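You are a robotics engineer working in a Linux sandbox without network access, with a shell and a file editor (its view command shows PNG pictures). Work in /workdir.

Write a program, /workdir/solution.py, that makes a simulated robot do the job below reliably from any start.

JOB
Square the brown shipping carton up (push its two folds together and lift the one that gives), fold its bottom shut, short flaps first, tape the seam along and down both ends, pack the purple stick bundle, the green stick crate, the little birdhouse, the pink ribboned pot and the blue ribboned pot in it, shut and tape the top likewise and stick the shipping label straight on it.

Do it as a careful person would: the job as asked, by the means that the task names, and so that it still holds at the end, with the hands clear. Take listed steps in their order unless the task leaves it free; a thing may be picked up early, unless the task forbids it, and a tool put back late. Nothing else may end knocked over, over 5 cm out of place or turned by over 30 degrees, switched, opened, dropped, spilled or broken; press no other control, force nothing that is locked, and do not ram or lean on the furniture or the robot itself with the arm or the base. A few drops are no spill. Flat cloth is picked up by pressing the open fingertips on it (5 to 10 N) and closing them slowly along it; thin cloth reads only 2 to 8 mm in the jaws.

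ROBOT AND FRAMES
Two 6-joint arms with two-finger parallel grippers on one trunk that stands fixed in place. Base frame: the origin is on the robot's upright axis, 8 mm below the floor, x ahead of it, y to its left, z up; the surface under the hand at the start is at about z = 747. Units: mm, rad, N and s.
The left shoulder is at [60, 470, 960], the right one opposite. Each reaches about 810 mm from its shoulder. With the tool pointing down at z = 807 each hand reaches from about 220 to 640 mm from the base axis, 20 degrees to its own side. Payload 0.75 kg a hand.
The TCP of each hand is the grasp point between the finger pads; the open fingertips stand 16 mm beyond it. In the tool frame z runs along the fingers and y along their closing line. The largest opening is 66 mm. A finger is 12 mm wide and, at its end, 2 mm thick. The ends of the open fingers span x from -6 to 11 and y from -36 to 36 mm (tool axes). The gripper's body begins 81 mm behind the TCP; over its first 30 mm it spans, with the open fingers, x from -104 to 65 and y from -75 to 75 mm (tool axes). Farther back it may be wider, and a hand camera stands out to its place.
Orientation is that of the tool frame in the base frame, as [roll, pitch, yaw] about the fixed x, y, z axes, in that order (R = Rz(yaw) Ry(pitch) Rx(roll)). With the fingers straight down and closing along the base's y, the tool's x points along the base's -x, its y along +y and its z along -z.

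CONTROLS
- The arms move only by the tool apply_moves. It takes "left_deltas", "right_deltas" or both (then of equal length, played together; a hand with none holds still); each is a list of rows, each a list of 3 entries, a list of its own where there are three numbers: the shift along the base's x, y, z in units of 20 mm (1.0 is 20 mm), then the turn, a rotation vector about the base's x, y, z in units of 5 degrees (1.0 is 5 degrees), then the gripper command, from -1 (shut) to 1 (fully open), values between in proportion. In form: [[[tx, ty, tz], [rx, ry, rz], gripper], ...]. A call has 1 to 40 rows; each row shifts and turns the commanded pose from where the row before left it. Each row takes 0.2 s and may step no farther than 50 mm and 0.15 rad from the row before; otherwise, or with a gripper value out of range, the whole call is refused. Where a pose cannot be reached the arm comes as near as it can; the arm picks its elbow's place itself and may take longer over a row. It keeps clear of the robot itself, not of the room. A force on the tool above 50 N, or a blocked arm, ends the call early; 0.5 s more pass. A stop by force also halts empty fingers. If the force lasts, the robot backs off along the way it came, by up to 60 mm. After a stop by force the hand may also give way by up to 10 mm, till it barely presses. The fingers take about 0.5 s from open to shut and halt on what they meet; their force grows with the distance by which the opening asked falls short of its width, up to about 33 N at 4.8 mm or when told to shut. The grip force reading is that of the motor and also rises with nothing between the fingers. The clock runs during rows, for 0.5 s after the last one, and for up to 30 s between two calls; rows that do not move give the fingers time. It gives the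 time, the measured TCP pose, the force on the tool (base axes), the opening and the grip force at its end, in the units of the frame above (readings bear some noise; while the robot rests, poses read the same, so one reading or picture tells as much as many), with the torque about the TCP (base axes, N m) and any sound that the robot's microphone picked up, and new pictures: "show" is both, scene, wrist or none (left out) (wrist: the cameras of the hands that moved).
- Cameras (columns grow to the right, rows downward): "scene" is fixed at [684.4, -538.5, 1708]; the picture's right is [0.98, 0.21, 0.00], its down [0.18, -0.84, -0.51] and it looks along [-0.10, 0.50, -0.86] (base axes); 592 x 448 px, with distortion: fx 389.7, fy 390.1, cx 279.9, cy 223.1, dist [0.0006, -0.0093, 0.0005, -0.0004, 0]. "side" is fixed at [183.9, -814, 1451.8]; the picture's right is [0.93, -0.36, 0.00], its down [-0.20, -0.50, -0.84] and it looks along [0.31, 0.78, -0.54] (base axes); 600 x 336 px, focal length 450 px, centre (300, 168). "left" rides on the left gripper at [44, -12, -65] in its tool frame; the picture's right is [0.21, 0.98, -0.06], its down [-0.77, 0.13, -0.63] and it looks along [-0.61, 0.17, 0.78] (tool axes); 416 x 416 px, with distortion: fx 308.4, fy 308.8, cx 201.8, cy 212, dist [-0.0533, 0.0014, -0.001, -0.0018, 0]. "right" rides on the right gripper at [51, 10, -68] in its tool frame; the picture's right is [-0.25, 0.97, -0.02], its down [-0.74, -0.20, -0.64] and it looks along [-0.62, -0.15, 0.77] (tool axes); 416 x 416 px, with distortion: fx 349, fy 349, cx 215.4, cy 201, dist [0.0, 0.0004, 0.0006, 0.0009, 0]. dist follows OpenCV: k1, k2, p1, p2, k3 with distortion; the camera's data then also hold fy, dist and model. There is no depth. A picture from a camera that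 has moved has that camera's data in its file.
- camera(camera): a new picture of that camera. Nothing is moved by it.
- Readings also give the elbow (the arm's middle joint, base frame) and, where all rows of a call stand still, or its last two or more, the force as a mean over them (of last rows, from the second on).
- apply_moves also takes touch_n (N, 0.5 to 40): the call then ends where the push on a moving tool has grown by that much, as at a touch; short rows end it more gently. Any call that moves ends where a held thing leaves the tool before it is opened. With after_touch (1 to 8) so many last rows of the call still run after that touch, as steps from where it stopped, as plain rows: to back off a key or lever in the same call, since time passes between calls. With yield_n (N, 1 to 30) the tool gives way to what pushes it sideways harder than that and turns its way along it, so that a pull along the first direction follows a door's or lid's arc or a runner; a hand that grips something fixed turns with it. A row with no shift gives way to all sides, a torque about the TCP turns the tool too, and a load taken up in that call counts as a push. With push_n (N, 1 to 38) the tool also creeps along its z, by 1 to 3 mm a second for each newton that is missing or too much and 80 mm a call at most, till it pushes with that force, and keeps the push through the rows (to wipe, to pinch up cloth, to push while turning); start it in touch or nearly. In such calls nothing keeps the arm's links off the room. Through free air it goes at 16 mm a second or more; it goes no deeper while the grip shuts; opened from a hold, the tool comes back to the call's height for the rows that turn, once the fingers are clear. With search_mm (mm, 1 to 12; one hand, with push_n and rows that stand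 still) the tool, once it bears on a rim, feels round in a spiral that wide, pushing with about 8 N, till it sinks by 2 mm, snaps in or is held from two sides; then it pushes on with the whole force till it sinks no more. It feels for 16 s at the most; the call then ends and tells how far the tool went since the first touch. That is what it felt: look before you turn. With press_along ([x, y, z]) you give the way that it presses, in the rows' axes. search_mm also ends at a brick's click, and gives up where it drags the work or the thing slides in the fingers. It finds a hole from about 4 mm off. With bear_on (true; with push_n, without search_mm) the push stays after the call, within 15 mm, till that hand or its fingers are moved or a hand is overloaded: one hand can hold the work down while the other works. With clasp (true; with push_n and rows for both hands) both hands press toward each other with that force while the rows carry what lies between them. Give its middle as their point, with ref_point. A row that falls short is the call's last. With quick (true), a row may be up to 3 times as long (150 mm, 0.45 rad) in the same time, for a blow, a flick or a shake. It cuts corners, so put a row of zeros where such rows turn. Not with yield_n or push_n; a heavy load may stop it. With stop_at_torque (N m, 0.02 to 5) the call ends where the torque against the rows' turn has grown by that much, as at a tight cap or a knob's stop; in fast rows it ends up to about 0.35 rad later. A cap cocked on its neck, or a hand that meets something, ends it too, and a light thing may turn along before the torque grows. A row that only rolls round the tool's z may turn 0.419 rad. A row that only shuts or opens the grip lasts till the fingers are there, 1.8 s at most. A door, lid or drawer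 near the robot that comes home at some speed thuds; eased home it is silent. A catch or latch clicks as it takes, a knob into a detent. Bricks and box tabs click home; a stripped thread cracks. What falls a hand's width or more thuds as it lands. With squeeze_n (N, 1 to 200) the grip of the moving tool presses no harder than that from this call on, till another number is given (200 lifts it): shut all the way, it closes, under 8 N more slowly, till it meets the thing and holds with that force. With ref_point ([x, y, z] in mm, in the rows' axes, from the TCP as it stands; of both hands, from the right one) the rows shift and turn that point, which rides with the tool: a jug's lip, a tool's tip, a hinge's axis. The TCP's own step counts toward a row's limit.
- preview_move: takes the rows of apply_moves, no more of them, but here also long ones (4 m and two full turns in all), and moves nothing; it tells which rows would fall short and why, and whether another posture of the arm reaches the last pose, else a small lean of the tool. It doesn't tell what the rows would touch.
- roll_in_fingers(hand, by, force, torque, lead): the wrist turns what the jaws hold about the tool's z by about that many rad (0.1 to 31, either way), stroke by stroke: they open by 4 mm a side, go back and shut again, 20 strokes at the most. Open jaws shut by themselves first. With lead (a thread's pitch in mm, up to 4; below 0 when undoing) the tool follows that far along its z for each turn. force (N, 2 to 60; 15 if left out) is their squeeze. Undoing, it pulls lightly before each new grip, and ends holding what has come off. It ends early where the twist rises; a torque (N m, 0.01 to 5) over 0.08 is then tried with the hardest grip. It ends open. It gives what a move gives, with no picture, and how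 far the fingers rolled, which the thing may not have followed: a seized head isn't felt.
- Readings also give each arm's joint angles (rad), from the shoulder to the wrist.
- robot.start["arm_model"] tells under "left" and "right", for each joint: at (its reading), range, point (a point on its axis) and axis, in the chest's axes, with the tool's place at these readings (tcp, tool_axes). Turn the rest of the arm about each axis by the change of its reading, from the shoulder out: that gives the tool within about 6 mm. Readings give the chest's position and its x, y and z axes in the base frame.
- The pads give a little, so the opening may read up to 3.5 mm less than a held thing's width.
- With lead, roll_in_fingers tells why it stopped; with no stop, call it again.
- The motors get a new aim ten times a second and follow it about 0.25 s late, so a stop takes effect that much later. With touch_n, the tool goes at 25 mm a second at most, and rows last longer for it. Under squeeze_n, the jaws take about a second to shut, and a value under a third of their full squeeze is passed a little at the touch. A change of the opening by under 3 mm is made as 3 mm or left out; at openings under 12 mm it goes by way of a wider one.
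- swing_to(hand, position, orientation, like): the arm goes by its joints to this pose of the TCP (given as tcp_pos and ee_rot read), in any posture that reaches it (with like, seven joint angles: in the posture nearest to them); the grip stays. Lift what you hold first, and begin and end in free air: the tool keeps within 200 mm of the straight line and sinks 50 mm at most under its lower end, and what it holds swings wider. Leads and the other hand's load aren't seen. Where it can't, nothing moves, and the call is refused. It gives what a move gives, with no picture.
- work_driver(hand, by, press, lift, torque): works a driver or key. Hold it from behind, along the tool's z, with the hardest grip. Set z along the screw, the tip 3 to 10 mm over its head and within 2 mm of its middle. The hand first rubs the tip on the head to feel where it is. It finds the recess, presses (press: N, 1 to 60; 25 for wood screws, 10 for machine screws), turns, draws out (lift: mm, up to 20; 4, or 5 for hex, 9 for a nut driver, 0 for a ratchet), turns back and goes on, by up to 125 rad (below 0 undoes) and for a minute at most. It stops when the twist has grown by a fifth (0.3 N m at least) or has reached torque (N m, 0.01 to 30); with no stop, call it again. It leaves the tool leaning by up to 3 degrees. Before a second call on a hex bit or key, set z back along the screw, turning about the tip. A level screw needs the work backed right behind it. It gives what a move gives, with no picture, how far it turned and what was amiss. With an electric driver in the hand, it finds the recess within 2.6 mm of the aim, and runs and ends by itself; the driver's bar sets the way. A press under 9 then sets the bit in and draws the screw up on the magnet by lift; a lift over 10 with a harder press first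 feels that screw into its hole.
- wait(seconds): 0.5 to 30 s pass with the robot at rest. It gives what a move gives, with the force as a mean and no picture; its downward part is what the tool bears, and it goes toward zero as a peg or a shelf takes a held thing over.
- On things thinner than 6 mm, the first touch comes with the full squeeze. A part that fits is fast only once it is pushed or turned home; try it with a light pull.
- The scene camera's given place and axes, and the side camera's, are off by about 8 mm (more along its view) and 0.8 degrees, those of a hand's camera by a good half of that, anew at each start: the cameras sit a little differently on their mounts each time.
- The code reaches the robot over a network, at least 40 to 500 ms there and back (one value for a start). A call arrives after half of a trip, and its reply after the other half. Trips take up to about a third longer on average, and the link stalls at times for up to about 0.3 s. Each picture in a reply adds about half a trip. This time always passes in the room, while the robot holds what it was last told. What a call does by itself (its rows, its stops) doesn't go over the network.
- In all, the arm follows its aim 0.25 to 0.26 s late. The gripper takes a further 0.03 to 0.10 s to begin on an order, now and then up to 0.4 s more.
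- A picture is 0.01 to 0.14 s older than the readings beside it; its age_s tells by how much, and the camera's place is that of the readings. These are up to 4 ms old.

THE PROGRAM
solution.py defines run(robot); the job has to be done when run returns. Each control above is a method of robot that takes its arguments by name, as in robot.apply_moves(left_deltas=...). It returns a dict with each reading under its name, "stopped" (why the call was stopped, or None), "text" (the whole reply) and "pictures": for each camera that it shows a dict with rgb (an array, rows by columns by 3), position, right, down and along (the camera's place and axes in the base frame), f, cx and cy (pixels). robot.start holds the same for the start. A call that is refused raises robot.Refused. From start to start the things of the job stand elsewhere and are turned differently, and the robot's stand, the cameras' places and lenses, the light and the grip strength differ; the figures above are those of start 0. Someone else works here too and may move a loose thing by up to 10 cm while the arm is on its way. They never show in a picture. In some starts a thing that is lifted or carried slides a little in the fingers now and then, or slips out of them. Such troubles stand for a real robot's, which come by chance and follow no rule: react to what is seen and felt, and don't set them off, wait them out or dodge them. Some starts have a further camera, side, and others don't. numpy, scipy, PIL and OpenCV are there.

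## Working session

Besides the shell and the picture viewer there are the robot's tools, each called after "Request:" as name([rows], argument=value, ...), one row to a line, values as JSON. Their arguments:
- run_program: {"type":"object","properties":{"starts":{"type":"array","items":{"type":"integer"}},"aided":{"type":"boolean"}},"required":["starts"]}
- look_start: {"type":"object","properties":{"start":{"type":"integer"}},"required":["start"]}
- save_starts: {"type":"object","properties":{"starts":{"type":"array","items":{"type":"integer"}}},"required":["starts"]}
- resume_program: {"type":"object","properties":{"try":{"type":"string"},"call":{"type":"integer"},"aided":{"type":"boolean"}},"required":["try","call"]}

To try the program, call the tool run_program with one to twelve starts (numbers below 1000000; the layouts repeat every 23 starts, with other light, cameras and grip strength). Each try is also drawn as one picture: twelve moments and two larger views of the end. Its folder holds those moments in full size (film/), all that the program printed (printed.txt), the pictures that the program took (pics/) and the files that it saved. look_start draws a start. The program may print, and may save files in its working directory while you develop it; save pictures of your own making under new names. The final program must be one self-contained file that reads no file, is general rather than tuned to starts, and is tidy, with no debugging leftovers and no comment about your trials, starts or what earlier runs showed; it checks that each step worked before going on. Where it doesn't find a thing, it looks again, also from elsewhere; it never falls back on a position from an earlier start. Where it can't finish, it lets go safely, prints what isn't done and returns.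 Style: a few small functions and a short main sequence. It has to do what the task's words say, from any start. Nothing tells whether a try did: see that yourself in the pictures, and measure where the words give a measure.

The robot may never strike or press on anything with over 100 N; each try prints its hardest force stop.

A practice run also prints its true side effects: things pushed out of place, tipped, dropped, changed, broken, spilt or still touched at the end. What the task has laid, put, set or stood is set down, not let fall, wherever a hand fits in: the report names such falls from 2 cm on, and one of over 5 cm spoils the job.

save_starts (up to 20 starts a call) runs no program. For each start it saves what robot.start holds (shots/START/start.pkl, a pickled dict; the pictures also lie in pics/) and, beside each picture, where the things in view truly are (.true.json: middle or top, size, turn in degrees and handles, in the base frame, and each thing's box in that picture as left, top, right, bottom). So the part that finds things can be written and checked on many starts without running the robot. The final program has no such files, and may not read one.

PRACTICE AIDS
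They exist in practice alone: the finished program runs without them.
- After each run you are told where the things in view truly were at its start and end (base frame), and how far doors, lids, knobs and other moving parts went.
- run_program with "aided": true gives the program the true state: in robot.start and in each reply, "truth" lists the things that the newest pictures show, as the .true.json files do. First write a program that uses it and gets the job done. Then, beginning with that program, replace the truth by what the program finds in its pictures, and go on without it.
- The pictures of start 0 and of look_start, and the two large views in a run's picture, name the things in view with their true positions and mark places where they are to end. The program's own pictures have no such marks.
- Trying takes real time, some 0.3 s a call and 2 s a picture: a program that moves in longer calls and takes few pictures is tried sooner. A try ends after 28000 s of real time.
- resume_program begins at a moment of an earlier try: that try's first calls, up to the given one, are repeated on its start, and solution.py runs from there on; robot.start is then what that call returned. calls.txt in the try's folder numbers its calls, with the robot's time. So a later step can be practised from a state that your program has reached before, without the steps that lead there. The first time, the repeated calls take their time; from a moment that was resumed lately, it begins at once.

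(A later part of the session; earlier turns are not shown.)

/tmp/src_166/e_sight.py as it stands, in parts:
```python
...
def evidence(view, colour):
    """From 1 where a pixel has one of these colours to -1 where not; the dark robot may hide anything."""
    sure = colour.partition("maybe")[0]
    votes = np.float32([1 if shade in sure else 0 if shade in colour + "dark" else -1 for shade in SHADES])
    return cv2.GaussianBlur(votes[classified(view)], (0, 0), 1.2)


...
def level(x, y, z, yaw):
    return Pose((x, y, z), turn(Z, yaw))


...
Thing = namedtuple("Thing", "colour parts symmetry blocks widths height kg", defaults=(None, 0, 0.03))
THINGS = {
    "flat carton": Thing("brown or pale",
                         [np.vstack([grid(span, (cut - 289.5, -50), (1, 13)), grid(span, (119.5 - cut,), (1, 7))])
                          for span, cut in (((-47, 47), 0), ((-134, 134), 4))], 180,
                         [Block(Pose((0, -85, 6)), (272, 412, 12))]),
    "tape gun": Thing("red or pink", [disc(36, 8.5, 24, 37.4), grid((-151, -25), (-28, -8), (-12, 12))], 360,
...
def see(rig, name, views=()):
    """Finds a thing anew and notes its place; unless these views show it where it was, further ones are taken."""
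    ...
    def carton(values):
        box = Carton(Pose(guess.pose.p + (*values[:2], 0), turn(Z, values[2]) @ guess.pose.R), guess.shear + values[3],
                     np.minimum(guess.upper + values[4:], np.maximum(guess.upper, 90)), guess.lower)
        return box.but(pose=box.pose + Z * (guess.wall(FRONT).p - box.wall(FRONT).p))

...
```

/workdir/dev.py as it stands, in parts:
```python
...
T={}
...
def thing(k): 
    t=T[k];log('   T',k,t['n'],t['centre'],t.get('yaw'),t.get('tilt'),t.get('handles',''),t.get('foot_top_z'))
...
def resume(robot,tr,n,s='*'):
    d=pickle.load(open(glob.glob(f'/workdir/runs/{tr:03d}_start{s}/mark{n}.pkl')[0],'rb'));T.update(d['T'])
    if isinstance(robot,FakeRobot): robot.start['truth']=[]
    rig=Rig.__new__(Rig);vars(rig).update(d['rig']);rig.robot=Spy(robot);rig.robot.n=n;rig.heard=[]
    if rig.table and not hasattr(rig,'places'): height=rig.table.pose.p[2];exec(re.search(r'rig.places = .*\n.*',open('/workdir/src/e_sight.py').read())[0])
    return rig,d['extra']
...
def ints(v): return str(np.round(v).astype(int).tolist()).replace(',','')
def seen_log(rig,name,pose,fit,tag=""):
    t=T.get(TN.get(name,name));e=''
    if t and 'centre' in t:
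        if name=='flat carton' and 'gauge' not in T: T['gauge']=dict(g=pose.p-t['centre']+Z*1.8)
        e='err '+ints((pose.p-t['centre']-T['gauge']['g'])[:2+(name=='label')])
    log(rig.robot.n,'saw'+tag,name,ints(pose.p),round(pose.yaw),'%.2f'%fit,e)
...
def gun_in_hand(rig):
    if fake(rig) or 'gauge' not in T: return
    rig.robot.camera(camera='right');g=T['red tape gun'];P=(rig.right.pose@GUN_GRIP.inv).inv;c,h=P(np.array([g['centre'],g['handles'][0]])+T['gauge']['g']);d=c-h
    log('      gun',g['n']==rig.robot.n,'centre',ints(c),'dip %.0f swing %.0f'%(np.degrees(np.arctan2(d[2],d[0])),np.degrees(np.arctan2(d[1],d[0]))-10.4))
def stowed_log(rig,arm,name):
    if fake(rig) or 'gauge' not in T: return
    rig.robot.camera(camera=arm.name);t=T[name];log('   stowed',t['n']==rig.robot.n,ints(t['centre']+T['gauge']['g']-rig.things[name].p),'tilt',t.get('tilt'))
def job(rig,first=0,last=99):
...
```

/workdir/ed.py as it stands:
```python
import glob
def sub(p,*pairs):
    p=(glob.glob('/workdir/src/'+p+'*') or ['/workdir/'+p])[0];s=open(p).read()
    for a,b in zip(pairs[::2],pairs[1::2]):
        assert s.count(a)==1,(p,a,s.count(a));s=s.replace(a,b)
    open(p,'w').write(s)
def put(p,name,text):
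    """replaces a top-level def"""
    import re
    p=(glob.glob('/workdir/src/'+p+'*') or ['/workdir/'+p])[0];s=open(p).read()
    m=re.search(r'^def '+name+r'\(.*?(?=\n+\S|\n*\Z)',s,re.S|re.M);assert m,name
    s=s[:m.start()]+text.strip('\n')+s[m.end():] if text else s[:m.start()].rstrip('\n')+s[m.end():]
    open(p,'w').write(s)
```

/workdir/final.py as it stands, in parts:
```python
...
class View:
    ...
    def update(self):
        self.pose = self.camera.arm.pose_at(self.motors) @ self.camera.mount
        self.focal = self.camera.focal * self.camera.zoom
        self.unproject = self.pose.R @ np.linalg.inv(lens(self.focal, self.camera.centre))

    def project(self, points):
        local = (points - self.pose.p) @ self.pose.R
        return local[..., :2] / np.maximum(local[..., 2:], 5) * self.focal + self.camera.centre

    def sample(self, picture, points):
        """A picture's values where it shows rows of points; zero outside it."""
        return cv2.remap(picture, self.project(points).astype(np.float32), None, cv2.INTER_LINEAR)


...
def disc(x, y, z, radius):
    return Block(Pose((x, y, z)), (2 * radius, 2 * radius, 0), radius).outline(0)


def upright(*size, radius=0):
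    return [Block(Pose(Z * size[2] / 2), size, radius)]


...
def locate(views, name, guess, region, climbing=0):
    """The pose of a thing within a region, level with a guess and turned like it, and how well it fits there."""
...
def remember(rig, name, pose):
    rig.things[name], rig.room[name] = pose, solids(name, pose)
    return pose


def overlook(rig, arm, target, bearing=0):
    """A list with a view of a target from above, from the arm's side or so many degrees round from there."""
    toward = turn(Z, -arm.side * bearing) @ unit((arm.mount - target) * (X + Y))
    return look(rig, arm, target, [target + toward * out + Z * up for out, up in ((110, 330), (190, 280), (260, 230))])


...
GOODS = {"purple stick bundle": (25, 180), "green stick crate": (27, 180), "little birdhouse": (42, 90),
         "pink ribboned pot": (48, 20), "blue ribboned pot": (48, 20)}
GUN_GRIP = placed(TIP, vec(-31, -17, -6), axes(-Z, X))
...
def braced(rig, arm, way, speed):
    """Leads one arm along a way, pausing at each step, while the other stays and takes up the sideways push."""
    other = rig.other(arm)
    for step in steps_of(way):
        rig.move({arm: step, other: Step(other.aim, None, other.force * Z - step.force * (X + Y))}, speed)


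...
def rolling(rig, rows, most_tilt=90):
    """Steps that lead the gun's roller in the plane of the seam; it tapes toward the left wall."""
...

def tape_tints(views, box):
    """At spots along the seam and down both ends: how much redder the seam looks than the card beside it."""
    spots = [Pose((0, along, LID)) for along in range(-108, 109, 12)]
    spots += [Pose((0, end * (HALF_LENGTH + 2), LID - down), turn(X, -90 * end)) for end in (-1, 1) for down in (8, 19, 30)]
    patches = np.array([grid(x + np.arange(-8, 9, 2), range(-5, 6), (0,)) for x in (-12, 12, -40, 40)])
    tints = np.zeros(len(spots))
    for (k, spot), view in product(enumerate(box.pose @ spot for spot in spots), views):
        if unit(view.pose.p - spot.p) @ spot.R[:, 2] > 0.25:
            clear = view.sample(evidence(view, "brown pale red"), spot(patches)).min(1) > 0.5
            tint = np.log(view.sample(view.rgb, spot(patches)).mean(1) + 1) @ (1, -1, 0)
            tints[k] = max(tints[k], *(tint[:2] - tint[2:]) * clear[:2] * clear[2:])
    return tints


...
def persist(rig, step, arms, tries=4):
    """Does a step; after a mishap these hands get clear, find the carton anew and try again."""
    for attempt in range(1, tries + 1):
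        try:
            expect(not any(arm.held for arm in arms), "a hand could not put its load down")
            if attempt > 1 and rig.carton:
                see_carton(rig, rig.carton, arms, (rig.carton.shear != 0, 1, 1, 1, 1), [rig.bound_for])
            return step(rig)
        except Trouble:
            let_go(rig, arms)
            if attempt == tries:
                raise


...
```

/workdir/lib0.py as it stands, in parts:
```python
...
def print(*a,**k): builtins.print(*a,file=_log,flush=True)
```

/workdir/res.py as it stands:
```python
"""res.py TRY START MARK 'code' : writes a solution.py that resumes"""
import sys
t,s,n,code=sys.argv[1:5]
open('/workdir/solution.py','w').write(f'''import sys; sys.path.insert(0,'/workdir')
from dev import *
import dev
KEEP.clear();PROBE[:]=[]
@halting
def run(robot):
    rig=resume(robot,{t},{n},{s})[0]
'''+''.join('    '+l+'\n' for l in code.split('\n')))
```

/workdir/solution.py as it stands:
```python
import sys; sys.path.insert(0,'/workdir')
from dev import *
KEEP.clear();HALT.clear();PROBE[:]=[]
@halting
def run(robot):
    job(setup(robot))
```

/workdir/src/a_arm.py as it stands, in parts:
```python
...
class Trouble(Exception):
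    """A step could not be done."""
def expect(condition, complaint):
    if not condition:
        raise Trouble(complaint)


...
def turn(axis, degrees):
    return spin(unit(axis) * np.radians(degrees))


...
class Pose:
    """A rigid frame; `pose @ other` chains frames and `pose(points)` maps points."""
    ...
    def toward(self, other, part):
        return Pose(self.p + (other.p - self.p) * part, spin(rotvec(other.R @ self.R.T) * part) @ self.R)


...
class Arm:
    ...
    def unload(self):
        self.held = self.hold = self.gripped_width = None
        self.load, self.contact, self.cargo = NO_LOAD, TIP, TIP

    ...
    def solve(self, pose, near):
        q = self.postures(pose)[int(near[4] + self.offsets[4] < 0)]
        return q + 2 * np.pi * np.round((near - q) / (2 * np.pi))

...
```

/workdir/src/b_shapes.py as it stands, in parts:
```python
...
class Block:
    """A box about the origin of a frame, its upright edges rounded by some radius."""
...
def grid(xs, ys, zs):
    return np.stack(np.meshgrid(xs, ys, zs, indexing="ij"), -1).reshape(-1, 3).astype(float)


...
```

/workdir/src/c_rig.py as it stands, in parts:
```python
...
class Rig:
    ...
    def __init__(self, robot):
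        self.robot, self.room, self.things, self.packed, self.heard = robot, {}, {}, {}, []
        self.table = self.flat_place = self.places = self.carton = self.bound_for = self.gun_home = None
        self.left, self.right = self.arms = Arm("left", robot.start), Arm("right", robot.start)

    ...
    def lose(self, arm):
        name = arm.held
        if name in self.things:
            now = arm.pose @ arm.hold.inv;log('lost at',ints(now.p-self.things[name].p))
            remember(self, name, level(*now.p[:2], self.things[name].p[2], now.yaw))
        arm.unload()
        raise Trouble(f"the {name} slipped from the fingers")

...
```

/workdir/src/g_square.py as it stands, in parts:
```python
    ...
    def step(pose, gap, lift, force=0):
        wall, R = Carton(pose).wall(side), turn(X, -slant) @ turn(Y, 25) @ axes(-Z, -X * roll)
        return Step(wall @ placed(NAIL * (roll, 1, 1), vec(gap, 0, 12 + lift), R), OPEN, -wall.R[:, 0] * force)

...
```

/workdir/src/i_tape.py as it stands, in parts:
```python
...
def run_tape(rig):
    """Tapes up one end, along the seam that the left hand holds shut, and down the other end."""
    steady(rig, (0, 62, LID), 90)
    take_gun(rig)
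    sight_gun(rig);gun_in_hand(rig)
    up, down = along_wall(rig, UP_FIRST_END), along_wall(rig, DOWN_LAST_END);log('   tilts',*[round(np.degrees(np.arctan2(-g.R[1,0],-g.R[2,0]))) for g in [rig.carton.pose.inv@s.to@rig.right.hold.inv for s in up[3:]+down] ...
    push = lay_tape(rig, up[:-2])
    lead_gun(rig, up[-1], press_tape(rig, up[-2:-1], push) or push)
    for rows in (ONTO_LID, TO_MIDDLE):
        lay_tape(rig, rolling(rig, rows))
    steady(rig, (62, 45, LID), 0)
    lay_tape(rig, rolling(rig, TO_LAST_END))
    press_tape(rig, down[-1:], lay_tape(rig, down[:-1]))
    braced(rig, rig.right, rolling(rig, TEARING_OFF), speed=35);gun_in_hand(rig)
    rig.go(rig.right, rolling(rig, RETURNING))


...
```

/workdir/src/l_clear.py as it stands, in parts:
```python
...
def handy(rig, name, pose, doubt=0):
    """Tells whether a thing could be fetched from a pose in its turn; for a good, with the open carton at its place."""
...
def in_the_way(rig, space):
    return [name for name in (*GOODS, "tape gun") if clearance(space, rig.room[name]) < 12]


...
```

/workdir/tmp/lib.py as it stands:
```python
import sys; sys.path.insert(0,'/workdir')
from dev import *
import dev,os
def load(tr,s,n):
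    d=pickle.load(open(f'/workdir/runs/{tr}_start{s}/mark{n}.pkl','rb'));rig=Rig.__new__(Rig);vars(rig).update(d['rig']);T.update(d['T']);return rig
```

```bash
cd /workdir; python3 - <<'E'
from ed import *
sub('i_','''            clear = view.sample(evidence(view, "brown pale red"), spot(patches)).min(1) > 0.5''','''            clear = view.sample(evidence(view, "brown pale red"), spot(patches[2:])).min(1) > 0.5''',
'* clear[:2] * clear[2:])','* clear)',
'''    braced(rig, rig.right, rolling(rig, TEARING_OFF), speed=35);gun_in_hand(rig)
    rig.go(rig.right, rolling(rig, RETURNING))
''','''    tear_off(rig)
''',
'''def tape_tints(''','''def tear_off(rig):
    """Cuts the tape and takes the gun back over the lid, cocked so that the wrist does not pass through straight."""
    braced(rig, rig.right, rolling(rig, TEARING_OFF), speed=35);gun_in_hand(rig)
    cocked = rig.right.hold.inv @ GUN_GRIP @ Pose(R=turn(Y, -5))
    rig.go(rig.right, [step.to @ cocked for step in rolling(rig, RETURNING)])


def tape_tints(''')
E
cat > tmp/q9.py <<'E'
from lib import *
rig=load(166,125,512);a=rig.right;B=rig.carton.pose;q0=a.aim
cocked = rig.right.hold.inv @ GUN_GRIP @ Pose(R=turn(Y, -5))
for dz,dy in ((5,0),(5,-10),(5,8),(-20,0),(-95,0)):
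  rig.carton=rig.carton.but(pose=level(*(B.p+Z*dz),B.yaw+dy));P=rolling(rig,TEARING_OFF)[-1].to;q=a.solve(P,q0)
  for s in rolling(rig,RETURNING):
    for k,part in enumerate(np.linspace(0,1,17)[1:]): q=a.solve(P.toward(s.to@cocked,part),q);k%4==3 and print(ints(np.degrees(q)[3:5]),end='')
    P=s.to@cocked
  print()
E
python3 tmp/q9.py; grep -A12 "lost at" runs/166_start125/log.txt | cut -c1-150 | head -16; cat src/e_sight.py
```

```text
[94 -36][82 -31][67 -28][49 -26][29 -23][5 -22][-19 -24][-36 -28]
[98 -47][89 -43][79 -40][67 -37][57 -32][43 -28][23 -24][-2 -23]
[89 -26][71 -21][46 -19][20 -20][-7 -21][-29 -25][-43 -30][-53 -35]
[87 -36][74 -32][59 -30][43 -30][25 -27][4 -26][-16 -28][-31 -32]
[70 -39][57 -39][44 -39][31 -41][18 -41][4 -41][-10 -42][-22 -44]
lost at [0 1 71]
TROUBLE the blue ribboned pot slipped from the fingers ['make_room104', '<genexpr>104', 'put_aside82', 'hoist134', 'go68', 'move55', 'play36', 'lose45
== mark 164 trouble
flat to [465 60 750] -12
== mark 174 1 making room 42s clock 427
184 saw flat carton [434 54 750] -1 1.00 err [-2 -2]
198 saw flat carton [445 59 750] -5 0.00 err [-1 1]
202 saw+ flat carton [445 59 750] -5 0.99 err [-1 1]
211 saw flat carton [445 56 750] -5 1.00 err [-1 -3]
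223 saw flat carton [457 59 750] -9 0.99 err [0 1]
233 saw flat carton [459 59 750] -9 0.99 err [2 0]
   miss [5.8 1.2]
   miss [-0.1 -1.6]


# ---------------------------------------------------------------- finding things

# Colours by the logarithms of red and of blue over green.
COLOURS = {"grey": (0, 0), "table": (-0.22, 0.13), "pale": (0.05, -0.15), "brown": (0.2, -0.3),
           "purple": (0.6, 0.75), "green": (-0.42, -0.7), "pink": (0.95, 0.47), "blue": (-0.75, 0.58), "red": (0.78, -0.05)}
SHADES = [*COLOURS, "white", "dark"]
CARDBOARD = "brown or pale, maybe purple green pink blue"


def balance(camera, views):
    """Takes a camera's grey from its own fingers, the only part of its pictures that is always dark."""
    pictures = np.array([view.rgb for view in views if view.camera is camera])
    brightest = pictures.max((0, 3))
    fingers = ndimage.binary_erosion(brightest < cv2.threshold(brightest, 0, 1, cv2.THRESH_OTSU)[0], iterations=5)
    camera.grey = pictures[:, fingers].mean((0, 1))


@lru_cache(64)
def classified(view):
    """Each pixel's place in the list of shades; the camera's own fingers count as dark."""
    rgb = (cv2.GaussianBlur(view.rgb, (0, 0), 0.6) / view.camera.grey + 0.03).astype(np.float32)
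    tint = np.log(rgb[..., ::2] / rgb[..., 1:2])
    nearest = np.argmin([((tint - colour) ** 2).sum(-1) for colour in COLOURS.values()], 0)
    dark = ndimage.binary_opening((nearest == 0) & (rgb[..., 1] < 1.9), iterations=2)
    white = cv2.morphologyEx(np.uint8((nearest <= 1) & (rgb[..., 0] > 2.6)), cv2.MORPH_CLOSE, np.ones((7, 7)))
    tool = view.camera.arm.pose_at(view.motors)
    fingers = silhouette(view, [tool(finger_points(view.opening, side)[:30]) for side in (1, -1)])
    return np.select([fingers > 0, white > 0, dark], [SHADES.index(shade) for shade in ("dark", "white", "dark")], nearest)


@lru_cache(64)
def evidence(view, colour):
    """From 1 where a pixel has one of these colours to -1 where not; the dark robot may hide anything."""
    sure = colour.partition("maybe")[0]
    votes = np.float32([1 if shade in sure else 0 if shade in colour + "dark" else -1 for shade in SHADES])
    return cv2.GaussianBlur(votes[classified(view)], (0, 0), 1.2)


def silhouette(view, parts):
    canvas = np.zeros(view.rgb.shape[:2], np.uint8)
    for part in parts:
        corners = (np.clip(view.project(part), -3000, 3000) * 16).astype(np.int32)
        cv2.fillConvexPoly(canvas, cv2.convexHull(corners), 1, shift=4)
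    return canvas


def support(views, colour, parts):
    """How many pixels speak for a body of these convex parts, less those that speak against it."""
    masks = [silhouette(view, parts) for view in views]
    return sum(cv2.mean(evidence(view, colour), mask)[0] * cv2.countNonZero(mask) for view, mask in zip(views, masks))


def likeness(views, colour, parts):
    """From 0 to 1: how well a body's outline fits the patch of its colour."""
    hits, misses = 0, 30
    for view in views:
        votes, inside = evidence(view, colour), silhouette(view, parts)
        around = cv2.dilate(inside, np.ones((21, 21))) > inside
        hits += votes[inside > 0].clip(0).sum()
        misses += votes[around].clip(0).sum() - votes[inside > 0].clip(None, 0).sum()
    return hits / (hits + misses)


def climb(score, start, steps, rounds=(1, -0.5, 0.3)):
    """The best values near the start; those with no step stay."""
    values, steps = np.array(start, float), np.diag(steps)[np.flatnonzero(steps)]
    for size in rounds:
        simplex = np.eye(len(steps) + 1)[:, 1:] * size
        values = values + minimize(lambda x: -score(values + x @ steps), simplex[0], method="Nelder-Mead",
                                   options=dict(initial_simplex=simplex, xatol=abs(size) / 8, fatol=np.inf)).x @ steps
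    return values


def level(x, y, z, yaw):
    return Pose((x, y, z), turn(Z, yaw))


def chart(views, colour, height):
    """Spots 5 mm apart on a level, and the mean evidence of a colour at each."""
    spots = grid(np.arange(100, 900, 5), np.arange(-700, 700, 5), (height,)).reshape(160, 280, 3)
    total, weights = np.zeros((160, 280)), 0.05
    for view in views:
        votes = view.sample(evidence(view, colour), spots)
        steepness = ((view.pose.p[2] - height) / np.linalg.norm(view.pose.p - spots, axis=-1)) ** 4
        total, weights = total + votes * steepness, weights + np.abs(votes) * steepness
    return spots, total / weights


def showing(views, point, most=8):
    """The views that show a point best."""
    return sorted(views, key=lambda view: (np.abs(view.project(point) / view.camera.size - 0.5).max() > 0.5,
                                           unit(point - view.pose.p)[2]))[:most]


def disc(x, y, z, radius):
    return Block(Pose((x, y, z)), (2 * radius, 2 * radius, 0), radius).outline(0)


def upright(*size, radius=0):
    return [Block(Pose(Z * size[2] / 2), size, radius)]


# A thing's telling colour and the convex parts that have it, the turn that leaves them alike, its solid shape,
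# the least and most width in the fingers, the height of its frame above the table, and its weight.
Thing = namedtuple("Thing", "colour parts symmetry blocks widths height kg", defaults=(None, 0, 0.03))
THINGS = {
    "flat carton": Thing("brown or pale",
                         [np.vstack([grid(span, (cut - 289.5, -50), (1, 13)), grid(span, (119.5 - cut,), (1, 7))])
                          for span, cut in (((-47, 47), 0), ((-134, 134), 4))], 180,
                         [Block(Pose((0, -85, 6)), (272, 412, 12))]),
    "tape gun": Thing("red or pink", [disc(36, 8.5, 24, 37.4), grid((-151, -25), (-28, -8), (-12, 12))], 360,
                      [Block(Pose((36, 8.5, 0)), (110, 110, 56), 55), Block(Pose((-88, -18, 0)), (126, 24, 30)),
                       Block(level(112, -33, 0, -32), (92, 36, 56), 12)], (16, 28), 29, 0.3),
    "label": Thing("white, maybe pale", [grid((-56, 56), (-37, 37), (0,))], 180,
                   [Block(Pose((10, 0, -38)), (130, 110, 76))], (-1, 6), 75),
    "purple stick bundle": Thing("purple", [grid((13 * end, 55 * end), (-15, 15), (1, 23)) for end in (1, -1)], 180,
                                 upright(112, 30, 24), (20, 42)),
    "green stick crate": Thing("green", [grid((x, 36), (y, 22), (4, 31)) * (end, end, 1) for x, y in ((-36, 13), (27, -22))
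                                         for end in (1, -1)], 180, upright(74, 48, 32), (40, 54)),
    "little birdhouse": Thing("green", [np.vstack([grid((0,), (-23, 23), (62,)), grid((x,), (-23, 23), (42,))])
                                        for x in (-23, 23)], 180, upright(50, 48, 62), (30, 56)),
    "pink ribboned pot": Thing("pink", [disc(0, 0, 57, 21)], 1, upright(50, 50, 61, radius=24), (40, 55)),
    "blue ribboned pot": Thing("blue", [disc(0, 0, 57, 21)], 1, upright(50, 50, 61, radius=24), (40, 55))}


# Where the carton is worked on; there the arms have the reach and the strength for it.
Places = namedtuple("Places", "upturned lying upright")


def solids(name, pose):
    return [Block(pose @ block.pose, 2 * block.half, block.radius) for block in THINGS[name].blocks]


def fit_thing(views, name, starts, climbing=0):
    """The pose of a thing near one of these that suits the views best, how well it fits and how plainly they show it."""
    def score(values):
        return support(seen, colour, [level(*values)(part) for part in parts])

    colour, parts, symmetry = THINGS[name][:3]
    middle = np.mean(parts[0], 0)
    seen = showing(views, starts[0](middle))
    rough = max((climb(score, (*start.p, start.yaw), (8, 8, 0, 12), [2]) for start in starts), key=score)
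    *place, yaw = climb(score, rough, (4, 4, climbing, 3))
    pose = level(*place, yaw - symmetry * np.round((yaw - starts[0].yaw) / symmetry))
    shown = sum(np.abs(view.sample(evidence(view, colour), pose([(parts[0] + middle) / 2]))).mean() for view in seen)
    return pose, likeness(seen, colour, [pose(part) for part in parts]), min(shown, 1)


def locate(views, name, guess, region, climbing=0):
    """The pose of a thing within a region, level with a guess and turned like it, and how well it fits there."""
    colour, parts, symmetry = THINGS[name][:3]
    middle = np.mean(parts[0], 0)
    spots, votes = chart(views, colour, guess(middle)[2])
    blur = np.ptp(np.vstack(parts)[:, :2], axis=0).min() / 15
    heat = ndimage.gaussian_filter(votes.clip(0), blur) - ndimage.gaussian_filter(votes.clip(0), 2 * blur)
    heat *= region.distance(spots) < 0
    peaks = (heat == ndimage.maximum_filter(heat, 7)) & (heat > max(0.5 * heat.max(), 0.05))
    groups = [[placed(middle, spot, turn(Z, yaw)) for yaw in guess.yaw + np.arange(0, symmetry, 36)]
              for spot in spots[peaks][np.argsort(-heat[peaks])[:4]]]
    found = [fit_thing(views, name, starts, climbing) for starts in [[guess]] + groups if views]
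    return max((one for one in found if region.distance(one[0].p) < 0), key=lambda one: one[1] * one[2], default=(guess, 0))[:2]


def remember(rig, name, pose):
    rig.things[name], rig.room[name] = pose, solids(name, pose)
    return pose


def overlook(rig, arm, target, bearing=0):
    """A list with a view of a target from above, from the arm's side or so many degrees round from there."""
    toward = turn(Z, -arm.side * bearing) @ unit((arm.mount - target) * (X + Y))
    return look(rig, arm, target, [target + toward * out + Z * up for out, up in ((110, 330), (190, 280), (260, 230))])


def glance(views, name, last):
    """The pose of a thing that has hardly moved, and how well it fits; a low view tells little of how far off a good is."""
    pose, fit, _ = fit_thing(views, name, [last], 2 * (name == "label"))
    ahead = unit(last(THINGS[name].parts[0]).mean(0) - views[0].pose.p) * (X + Y) * (name in GOODS)
    return pose + ahead * (ahead @ (last.p - pose.p)), fit * (apart(pose, last) < 15)


def see(rig, name, views=()):
    """Finds a thing anew and notes its place; unless these views show it where it was, further ones are taken."""
    last, views = rig.things[name], list(views)
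    if views:
        pose, fit = glance(views, name, last);seen_log(rig,name,pose,fit)
        if fit > 0.62:
            return remember(rig, name, pose)
    arm = min(rig.arms, key=lambda arm: (bool(arm.held) or arm.force.any(), np.linalg.norm(arm.mount - last.p)))
    for bearing in (0, 50, -50):
        views += overlook(rig, arm, last.p, bearing)
        pose, fit = locate(views, name, last, Block(last, (400, 400, 400), 200));seen_log(rig,name,pose,fit,'+')
        if fit > 0.62:
            return remember(rig, name, pose)
    raise Trouble(f"the {name} is not to be seen")


def strays(rig, views):
    """The goods whose colour these views show where there should be none of them."""
    def astray(view, colour):
        known = silhouette(view, [block.outline(-1, 1) for item in rig.things.items() for block in solids(*item)])
        return (evidence(view, colour)[cv2.dilate(known, np.ones((31, 31))) == 0] > 0.9).sum() > 400

    return [name for name in GOODS if name not in rig.packed and any(astray(view, THINGS[name].colour) for view in views)]


def fit_carton(views, guess, loose):
    """The carton that fits the views best, and how well; `loose` tells if its shear and each upper flap may differ."""
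    def carton(values):
        box = Carton(Pose(guess.pose.p + (*values[:2], 0), turn(Z, values[2]) @ guess.pose.R), guess.shear + values[3],
                     np.minimum(guess.upper + values[4:], np.maximum(guess.upper, 90)), guess.lower)
        return box.but(pose=box.pose + Z * (guess.wall(FRONT).p - box.wall(FRONT).p))

    def score(values):
        return support(views, CARDBOARD, carton(values).panels()) - 0.5 * values[4:] @ values[4:]

    rough = climb(score, np.zeros(8), (10, 10, 5, 6 * loose[0], 0, 0, 0, 0), (2, -1))
    box = carton(climb(score, rough, (3, 3, 1.5, *np.multiply(loose, (2, 8, 8, 8, 8)))))
    return box, likeness(views, CARDBOARD, box.panels())


def view_carton(rig, guess, arms):
    middle = guess.bulk()[0].pose.p
    drops = (40, 0, 80) if min(*guess.upper, *guess.lower) > 75 else (0, 40, 80)
    rig.carton, rig.room["carton"] = guess, guess.bulk()
    return [view for arm, (ahead, aside) in product(arms, ((120, 220), (-80, 250))) for view in look(
        rig, arm, middle, [middle + (ahead - drop, (aside + drop / 2) * arm.side, 300 - drop) for drop in drops])]


def see_carton(rig, guess, arms, loose=(0, 1, 1, 1, 1), others=()):
    """Finds the carton near a guess, or near one of some others, and notes it; returns these hands' views of it."""
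    views = view_carton(rig, guess, arms)
    box, fit = max((fit_carton(views, one, loose) for one in (guess, *others)), key=lambda option: option[1]);carton_log(rig,guess,box,fit,views)
    expect(fit > (0.85 if box.upper.min() < 75 else 0.75), "the carton does not stand as it should")
    rig.carton, rig.room["carton"] = box, box.bulk()
    return views


def reach_carton(rig, ways):
    """Brings hands to the start of their ways and makes sure that the carton is still where it was seen."""
    rig.travel(ways)
    views = [snap(rig, arm) for arm in ways];carton_log(rig,rig.carton,rig.carton,likeness(views, CARDBOARD, rig.carton.panels()),views,'near')
    expect(likeness(views, CARDBOARD + " white", rig.carton.panels()) > 0.6, "the carton is not where it was")


def table_top(views, flat):
    """The space over the table, as a block whose middle lies in the table's surface."""
    spots, votes = chart(views, "table pale brown purple green pink blue red", flat.p[2])
    patches = ndimage.label(ndimage.binary_opening(ndimage.gaussian_filter(votes, 1) > 0, iterations=3))[0]
    bare = (patches == np.bincount(patches[patches > 0]).argmax()) & (chart(views, "table", flat.p[2])[1] > 0)
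    middle, size, yaw = cv2.minAreaRect(spots[ndimage.binary_opening(bare, iterations=2)][:, :2].astype(np.float32))
    return Block(level(*middle, flat.p[2], yaw), (*size, 300))


def leaning_board(views, spots, table):
    """The board with the folding instructions; most of the spots that the views have in common lie on it."""
    def board(values):
        return Block(level(*values) @ Pose((0, 0, 137), turn(Y, 30)), (10, 430, 310))

    def score(values):
        return support(seen, "white grey pale brown", [board(values).outline(-1, -0.3)])

    start = (*np.median(spots[(spots[:, 2] > table + 30) & (spots[:, 0] > 600)], 0)[:2], table, 0)
    seen = showing(views, vec(*start[:3]), 14)
    return board(climb(score, start, (20, 20, 0, 4)))


def take_stock(rig):
    """Calibrates the arms and finds everything on the table."""
    rig.room = {"table": [Block(Pose((500, 0, 735)), (2000, 2000, 200))], "board": [Block(Pose((900, 0, 735)), (520, 2000, 600))]}
    views = survey(rig)
    spots = calibrate(rig.arms, views);keep(rig,views,spots)
    chart_table(rig, views, spots)


def chart_table(rig, views, spots):
    for arm in rig.arms:
        balance(arm.camera, views)
    ahead = Pose((430, 0, 740))
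    flat, fit = locate(views, "flat carton", ahead, Block(ahead, (700, 1000, 300)), 4)
    expect(fit > 0.85, "the flat carton is not to be seen")
    rig.table, height = table_top(views, flat), flat.p[2]
    turrets = [Block(Pose(arm.mount - Z * 50), (190, 190, 180), 95) for arm in rig.arms]
    rig.room = {"table": [Block(Pose((500, 0, height - 50)), (2000, 2000, 100))],
                "stand": [Block(Pose((0, 0, 735)), (360, 1400, 200)), *turrets], "board": [leaning_board(views, spots, height)]}
    for name, thing in THINGS.items():
        pose, fit = locate(views, name, Pose(rig.table.pose.p + Z * thing.height), rig.table);seen_log(rig,name,pose,fit)
        remember(rig, name, pose)
        if fit < 0.7:
            see(rig, name)
    rig.places = Places(level(380, -28, height + FLAP_END, 41), Pose((400, -13, height + HALF_WIDTH + CARD / 2), turn(Y, -90)),
                        level(378, -48, height + LID, 44))
    rig.gun_home = rig.things["tape gun"]
```

```bash
cd /workdir; for d in runs/*/; do [ -f $d/log.txt ] && grep -q "mark.* 0 finding" $d/log.txt && echo $d; done | wc -l; grep -A1 "^lost at" runs/*/log.txt | grep -v "^--" | sed 's/runs.//;s/log.txt.//' | cut -c1-125 | paste - - | sed 's/\t[0-9]*_start[0-9]*.TROUBLE the//;s/slipped from the fingers//' | grep -v "tape gun" | cut -c1-170; echo; grep -A1 "^lost at" runs/1[3-9]*/log.txt | grep -B1 "tape gun" | grep "lost at" | sed 's/runs.//;s/.log.txt.lost at//' | tr '\n' ' '; grep -h "stowed True" runs/1[2-9]*/log.txt | awk '{print $NF}' | sort -n | uniq -c | tr '\n' ' '
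```

```text
119
106_start46/lost at [1 3 63] purple stick bundle  ['pack88', 'stow63', 'hoist128', 'go69', 'move56', 'play
106_start51/lost at [1 1 72] purple stick bundle  ['pack88', 'stow63', 'hoist128', 'go69', 'move56', 'play
131_start70/lost at [5 0 74] purple stick bundle  ['pack94', 'stow69', 'hoist133', 'go69', 'move56', 'play
149_start100/lost at [106 98 -10] pink ribboned pot  ['make_room104', '<genexpr>104', 'put_aside83', 'set_down
149_start100/lost at [-1 -3 26]	149_start100/1367 box [394 -47 796] moved [0 -1] 0 shear 0 [90 90 89 90] 0.99 2
159_start117/lost at [1 0 66] pink ribboned pot  ['pack94', 'stow69', 'hoist134', 'go68', 'move55', 'play3
166_start125/lost at [0 1 71] blue ribboned pot  ['make_room104', '<genexpr>104', 'put_aside82', 'hoist134

131_start104 [-1 1 91] 131_start70 [0 2 80] 159_start110 [-5 2 30] 166_start120 [-6 -5 38] 166_start120 [-4 -2 34] 166_start131 [0 3 64]     226 0      13 3      21 4      16 5       8 6       2 7       5 8       1 9       1 15       1 19       1 25       1 29       2 31       1 32 
```

```bash
cd /workdir; python3 res.py 166 125 174 "name='blue ribboned pot'
V=[v for b in (0,50,-50) for v in overlook(rig,rig.left,rig.things[name].p,b)];dump(rig,(V,T[name]));log(T[name])"
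```

```text
(no output)
```

Request:
resume_program(try="166_start125", call=174, aided=true)

```text
start 125: the program ran to its end; ended at 443 s after 9 calls; force stops 0; side effects: blue ribboned pot was let fall 5 cm into its place; picture: runs/167_start125/film.png
truly, at the start (base frame, mm): brown shipping carton middle [439.0, 58.0, 747.0], turned -91.0 degrees; purple stick bundle middle [347.0, 356.0, 757.0], turned 67.0 degrees; brown shipping carton inside top [395.0, 59.0, 833.0], turned -91.0 degrees; green stick crate middle [499.0, 278.0, 761.0], turned -31.0 degrees; little birdhouse middle [406.0, 254.0, 776.0], turned 35.0 degrees; pink ribboned pot middle [663.0, 344.0, 775.0], turned 87.0 degrees; blue ribboned pot middle [325.0, 216.0, 775.0], turned -178.0 degrees; shipping label middle [692.0, -323.0, 820.0], turned -94.0 degrees; brown shipping carton back bottom flap middle [342.0, -110.0, 756.0], turned to 0.0 degrees (shut 90.0, open 0.0); brown shipping carton back wall middle [436.0, -111.0, 756.0], turned to 178.0 degrees (shut 90.0, open 0.0); brown shipping carton front bottom flap middle [345.0, 60.0, 747.0], turned to 0.0 degrees (shut 90.0, open 0.0); brown shipping carton left bottom flap middle [350.0, 95.0, 753.0], turned to 0.0 degrees (shut 90.0, open 0.0); brown shipping carton back top flap middle [530.0, -113.0, 756.0], turned to 0.0 degrees (shut 90.0, open 0.0); brown shipping carton left wall middle [440.0, 94.0, 753.0], turned to 2.0 degrees (shut 90.0, open 0.0); brown shipping carton front top flap middle [533.0, 57.0, 747.0], turned to 0.0 degrees (shut 90.0, open 0.0); brown shipping carton left top flap middle [530.0, 92.0, 753.0], turned to 0.0 degrees (shut 90.0, open 0.0)
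truly, at the end (base frame, mm): brown shipping carton middle [439.0, 58.0, 747.0], turned -91.0 degrees; purple stick bundle middle [347.0, 356.0, 757.0], turned 67.0 degrees; brown shipping carton inside top [395.0, 59.0, 833.0], turned -91.0 degrees; green stick crate middle [499.0, 278.0, 761.0], turned -31.0 degrees; little birdhouse middle [406.0, 254.0, 776.0], turned 35.0 degrees; pink ribboned pot middle [663.0, 344.0, 775.0], turned 87.0 degrees; blue ribboned pot middle [256.0, 189.0, 769.0], turned 98.0 degrees; shipping label middle [692.0, -323.0, 820.0], turned -94.0 degrees; brown shipping carton left bottom flap middle [350.0, 95.0, 753.0], turned to 0.0 degrees (shut 90.0, open 0.0); brown shipping carton front bottom flap middle [345.0, 60.0, 747.0], turned to 0.0 degrees (shut 90.0, open 0.0); brown shipping carton left wall middle [440.0, 94.0, 753.0], turned to 2.0 degrees (shut 90.0, open 0.0); red tape gun middle [467.0, -326.0, 774.0], turned -22.0 degrees; teal satin reel middle [442.0, -565.0, 753.0], turned -66.0 degrees; brown shipping carton left top flap middle [530.0, 92.0, 753.0], turned to 0.0 degrees (shut 90.0, open 0.0); brown shipping carton back bottom flap middle [342.0, -110.0, 756.0], turned to 0.0 degrees (shut 90.0, open 0.0); brown shipping carton front top flap middle [533.0, 57.0, 747.0], turned to 0.0 degrees (shut 90.0, open 0.0)
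truly, parts that move: brown shipping carton back bottom flap turns from 90 (shut) to 0 (open) degrees: 0 at the start, 0 to 0 on the way, 0 at the end; brown shipping carton back wall turns from 90 (shut) to 0 (open) degrees: 178 at the start, 178 to 178 on the way, 178 at the end; brown shipping carton front bottom flap turns from 90 (shut) to 0 (open) degrees: 0 at the start, 0 to 0 on the way, 0 at the end; brown shipping carton left bottom flap turns from 90 (shut) to 0 (open) degrees: 0 at the start, 0 to 0 on the way, 0 at the end; brown shipping carton back top flap turns from 90 (shut) to 0 (open) degrees: 0 at the start, 0 to 0 on the way, 0 at the end; brown shipping carton left wall turns from 90 (shut) to 0 (open) degrees: 2 at the start, 2 to 2 on the way, 2 at the end; brown shipping carton front top flap turns from 90 (shut) to 0 (open) degrees: 0 at the start, 0 to 0 on the way, 0 at the end; brown shipping carton left top flap turns from 90 (shut) to 0 (open) degrees: 0 at the start, 0 to 0 on the way, 0 at the end
```

```bash
cd /workdir; cat runs/167_start125/log.txt | cut -c1-300; cat > tmp/q7.py <<'E'
from lib import *
import glob
rig=load(166,125,174);name='blue ribboned pot';last=rig.things[name]
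V,t=pickle.load(open(glob.glob('/workdir/runs/167_start125/dump*')[0],'rb'));print(t['centre']+T['gauge']['g'])
for k in (1,2,3):
  p,f=locate(V[:k],name,last,Block(last,(400,400,400),200));print(k,ints(p.p),f)
ims=[]
for v in V:
  c=v.project(t['centre']+T['gauge']['g']).astype(int).clip(70,340);sl=np.s_[c[1]-70:c[1]+70,c[0]-70:c[0]+70]
  ims+=[v.rgb[sl],(np.dstack([evidence(v,"blue")]*3)*127+127).astype(np.uint8)[sl]]
cv2.imwrite('/workdir/tmp/m.png',cv2.resize(np.hstack(ims)[...,::-1],None,fx=1.7,fy=1.7))
E
python3 tmp/q7.py
```

```text
{'name': 'blue ribboned pot', 'centre': [256.0, 189.0, 769.0], 'size': [51.0, 49.0, 61.0], 'yaw': 98.0, 'tilt': 90, 'foot_top_z': [734.0, 804.0], 'n': 183}
[252.7 186.3 773.4]
1 [256 196 750] 0.2886179
2 [133 281 750] 0.0
3 [258 196 750] 0.2173321
```

View /workdir/tmp/m.png

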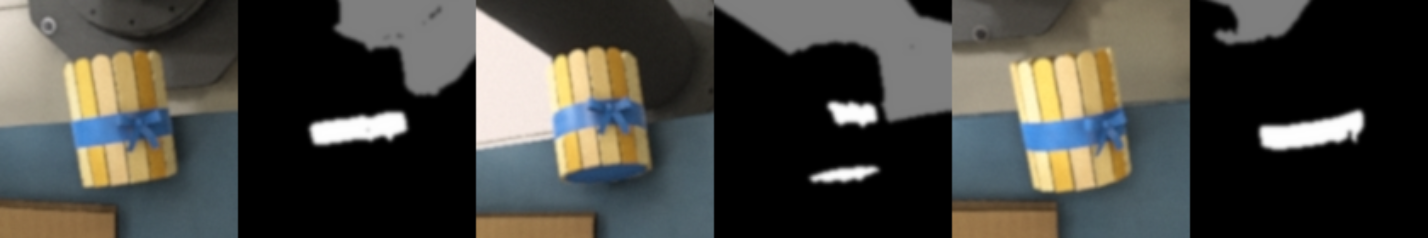

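```bash
cd /workdir; grep -n "GOODS" src/*.py | cut -c1-175; cat src/k_label.py
```

```text
src/e_sight.py:180:    ahead = unit(last(THINGS[name].parts[0]).mean(0) - views[0].pose.p) * (X + Y) * (name in GOODS)
src/e_sight.py:206:    return [name for name in GOODS if name not in rig.packed and any(astray(view, THINGS[name].colour) for view in views)]
src/f_carry.py:8:GOODS = {"purple stick bundle": (25, 180), "green stick crate": (27, 180), "little birdhouse": (42, 90),
src/f_carry.py:63:    return Pose(Z * (GOODS[name][0] - abs(tilt) / 7), turn(Y, tilt) @ DOWN)
src/f_carry.py:68:    if name not in GOODS:
src/f_carry.py:70:    step, width = GOODS[name][1], 2 * THINGS[name].blocks[0].half[1]
src/f_carry.py:91:    if name in GOODS:
src/f_carry.py:103:        return {arm: rig.choose(arm, ways, [name], 15 if name in GOODS else 6)}
src/f_carry.py:123:    if arm.held not in GOODS:
src/j_pack.py:94:    names = [name for name in GOODS if name not in rig.packed]
src/l_clear.py:41:    if name not in GOODS:
src/l_clear.py:43:    before = list(GOODS)[:list(GOODS).index(name) + 1]
src/l_clear.py:50:    return [name for name in (*GOODS, "tape gun") if clearance(space, rig.room[name]) < 12]
src/l_clear.py:62:                and clearance(np.vstack([block.filling() for block in blocks]), others) > (22 if name in GOODS else 8)
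src/l_clear.py:95:        moves = sum(1 if name in GOODS else 2.5 for name in in_the_way(rig, squaring_space(rig, flat)))
src/l_clear.py:104:        awkward = [name for name in GOODS if name in in_the_way(rig, space) or not handy(rig, name, rig.things[name])]
src/l_clear.py:109:    expect(all(clearance(needed, rig.room[name]) > -10 for name in GOODS), "the table is too crowded")


# ---------------------------------------------------------------- the label

PEELING = [(-5, 0, 8), (-20, 0, 20), (-45, 0, 40), (-70, 0, 120)]
LAYING = [(14, 0, 90), (14, 0, 55), (7, 0, 35), (3, 0, 20), (1, 0, 7)]
LEAVING = [(-28, 0, 12), (-28, 0, 60)]


def label_spot(rig):
    return rig.carton.pose @ level(-44, 0, LID, 90)


def label_hold(pitch, skew):
    """A hand that pinches the label's free end, about its middle; x leads to the other end."""
    return placed(TIP, vec(-39, 0, (pitch - 20) / 8), turn(Y, pitch) @ turn(Z, skew) @ axes(X, x=Y))


def dab(rig, spot, along, slants):
    """Presses the left fingertips on the label; returns the way off it."""
    way = rig.choose(rig.left, (pressing(spot(X * along), 40, 8, spot.yaw, *style) for style in product(slants, ROLLS)),
                     ("carton", "other arm"))
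    rig.travel({rig.left: way})
    rig.go(rig.left, way[0], speed=50)
    return way[1]


def laying(spot, hold):
    """The ways to a spot and off it of a hand with this hold on the label; it comes in flat."""
    flat = label_hold(20, np.degrees(np.arcsin(hold.R[1, 2])))
    return [[spot @ (flat + shift) for shift in shifts] for shifts in (LAYING, LEAVING)]


def peel_label(rig):
    right = rig.right
    grips = [label_hold(*style) for style in product((20, 27, 33, 38), (-12, -25))]
    pick_up(rig, right, "label", grips, PEELING)
    feeder = remember(rig, "label", rig.things["label"])
    right.cargo = right.hold.inv(grid((-39, 56), (-38, 38), (-40, 10)))
    rig.go(right, [right.goal + feeder.R @ shift for shift in PEELING], speed=40);log('   peeled',right.width,ints(np.degrees(np.arcsin(right.hold.R[1:,2]))))


def lay_label(rig):
    """Lays the label along the front flap with the right hand and presses it down with the left; returns its pose."""
    left, right = rig.arms
    park(rig, left)
    peel_label(rig)
    spot = label_spot(rig)
    lay, leave = laying(spot, right.hold)
    rig.travel({right: [lay, leave]})
    rig.go(right, lay, speed=40);probe(rig,'laid')
    right.unload()
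    rig.go(left, dab(rig, spot, 38, (30, 15)))
    lift = dab(rig, spot, 3, (30, 15))
    rig.go(right, Step(right.goal + Z * 3, 9), None, None, leave, speed=30)
    park(rig, right)
    rig.go(left, lift)
    return spot


def label_on_lid(rig):
    """The pose in which the label is seen on the front flap, or None."""
    flap = label_spot(rig)
    label, fit = locate(view_carton(rig, rig.carton, rig.arms), "label", flap, Block(flap, (240, 120, 50)));seen_log(rig,'label',label,fit);log('   on lid',ints((flap.inv@label).p),(flap.inv@label).yaw)
    park(rig, *rig.arms)
    return label if fit > 0.6 else None


def stick_label(rig):
    """Sticks the label on, unless it is there, presses its free end down and makes sure that it lies straight."""
    rig.go(rig.left, dab(rig, label_on_lid(rig) or lay_label(rig), -38, (45, 55, 30)))
    label = label_on_lid(rig)
    expect(label, "the label is not on the carton")
    expect(abs((label_spot(rig).inv @ label).yaw) < 10, "the label is not straight")
```

```bash
cd /workdir; grep -c "fallen" src/*.py | tr '\n' ' '; python3 - <<'E'
from ed import *
sub('e_','''    "blue ribboned pot": Thing("blue", [disc(0, 0, 57, 21)], 1, upright(50, 50, 61, radius=24), (40, 55))}

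''','''    "blue ribboned pot": Thing("blue", [disc(0, 0, 57, 21)], 1, upright(50, 50, 61, radius=24), (40, 55))}
STOCK = list(THINGS)
# A pot that has slipped from the fingers may lie on its side; then it is known by the upper half of its ribbon.
RIBBON = [Pose(Z * 24, turn(X, angle))(grid((-6.5, 6.5), (-8, 8), (21, 24))) for angle in range(-72, 73, 36)]
THINGS.update({f"fallen {colour} ribboned pot": Thing(colour, RIBBON, 180, upright(76, 50, 50), (40, 58))
               for colour in ("pink", "blue")})
''','''    for name, thing in THINGS.items():
        pose, fit = locate(views, name, Pose(rig.table.pose.p + Z * thing.height), rig.table)''','''    for name in STOCK:
        pose, fit = locate(views, name, Pose(rig.table.pose.p + Z * THINGS[name].height), rig.table)''',
'''def strays(rig, views):''','''def see_dropped(rig, name):
    """Finds a good that has slipped from the fingers."""
    last, fallen = rig.things[name], "fallen " + name
    try:
        see(rig, name)
    except Trouble:
        expect(fallen in THINGS, f"the {name} is lost")
        del rig.things[name], rig.room[name]
        remember(rig, fallen, last)
        see(rig, fallen)


def unpacked(rig):
    return [name for name in GOODS if name in rig.things and name not in rig.packed]


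def strays(rig, views):''',
'for name in GOODS if name not in rig.packed and any(astray','for name in unpacked(rig) if any(astray')
sub('f_','''         "pink ribboned pot": (48, 20), "blue ribboned pot": (48, 20)}''','''         "pink ribboned pot": (48, 20), "fallen pink ribboned pot": (32, 180),
         "blue ribboned pot": (48, 20), "fallen blue ribboned pot": (32, 180)}''')
sub('j_','names = [name for name in GOODS if name not in rig.packed]','names = unpacked(rig)')
sub('l_','for name in (*GOODS, "tape gun")','for name in (*unpacked(rig), "tape gun")',
'awkward = [name for name in GOODS if name in in_the_way(rig, space) or not handy(rig, name, rig.things[name])]','awkward = [name for name in unpacked(rig) if name in in_the_way(rig, space) or not handy(rig, name, rig.things[name])]',
'> -10 for name in GOODS)','> -10 for name in unpacked(rig))')
sub('c_','self.robot, self.room, self.things, self.packed, self.heard = robot, {}, {}, {}, []','self.robot, self.room, self.things, self.packed, self.heard, self.dropped = robot, {}, {}, {}, [], []',
'''        arm.unload()
        raise Trouble(f"the {name} slipped''','''        if name in GOODS:
            self.dropped.append(name)
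        arm.unload()
        raise Trouble(f"the {name} slipped''')
sub('m_','''            if attempt > 1 and rig.carton:''','''            while rig.dropped:
                see_dropped(rig, rig.dropped.pop())
            if attempt > 1 and rig.carton:''','find the carton anew and try again','find what they dropped and the carton, and try again')
E
sed -i 's/rig.robot.n=n;rig.heard=\[\]/rig.robot.n=n;rig.heard=[];rig.dropped=[]/' dev.py
cat > tmp/q7.py <<'E'
from lib import *
import glob
rig=load(166,125,174);name='blue ribboned pot';last=rig.things[name];print(last.p)
V,t=pickle.load(open(glob.glob('/workdir/runs/167_start125/dump*')[0],'rb'));print(t['centre']+T['gauge']['g'])
for k in ([0],[1],[2],[0,1],[0,1,2]):
  p,f=locate([V[i] for i in k],'fallen '+name,last,Block(last,(400,400,400),200));print(k,ints(p.p),p.yaw,f)
E
python3 tmp/q7.py
```

```text
src/a_arm.py:0 src/b_shapes.py:0 src/c_rig.py:0 src/d_camera.py:0 src/e_sight.py:0 src/f_carry.py:0 src/g_square.py:0 src/h_fold.py:0 src/i_tape.py:0 src/j_pack.py:0 src/k_label.py:0 src/l_clear.py:0 src/m_main.py:0 [319.7 213.5 749.6]
[252.7 186.3 773.4]
[0] [256 186 750] 7.449621651485303 0.81383413
[1] [269 198 750] 71.07939567963959 0.26643375
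[2] [257 187 750] 8.920033261359237 0.8012073
[0, 1] [256 186 750] 5.943973514681972 0.553341
[0, 1, 2] [256 187 750] 6.757835659688595 0.6494148
```

```bash
cd /workdir; python3 - <<'E'
from ed import *
sub('e_','''    for bearing in (0, 50, -50):
        views += overlook(rig, arm, last.p, bearing)''','''    for bearing, enough in ((0, 0.62), (50, 0.62), (-50, 0.48)):
        views += overlook(rig, arm, last.p, bearing)''',''''+')
        if fit > 0.62:''',''''+')
        if fit > enough:''')
E
sed -i "s/t=T.get(TN.get(name,name));e=''/t=T.get(TN.get(name,name.replace('fallen ','')));e=''/; s/t=T\[name\];log('   stowed'/t=T[name.replace('fallen ','')];log('   stowed'/" dev.py
python3 res.py 166 125 174 "HALT.clear();rig.dropped=['blue ribboned pot']
job(rig,1)"
```

```text
(no output)
```

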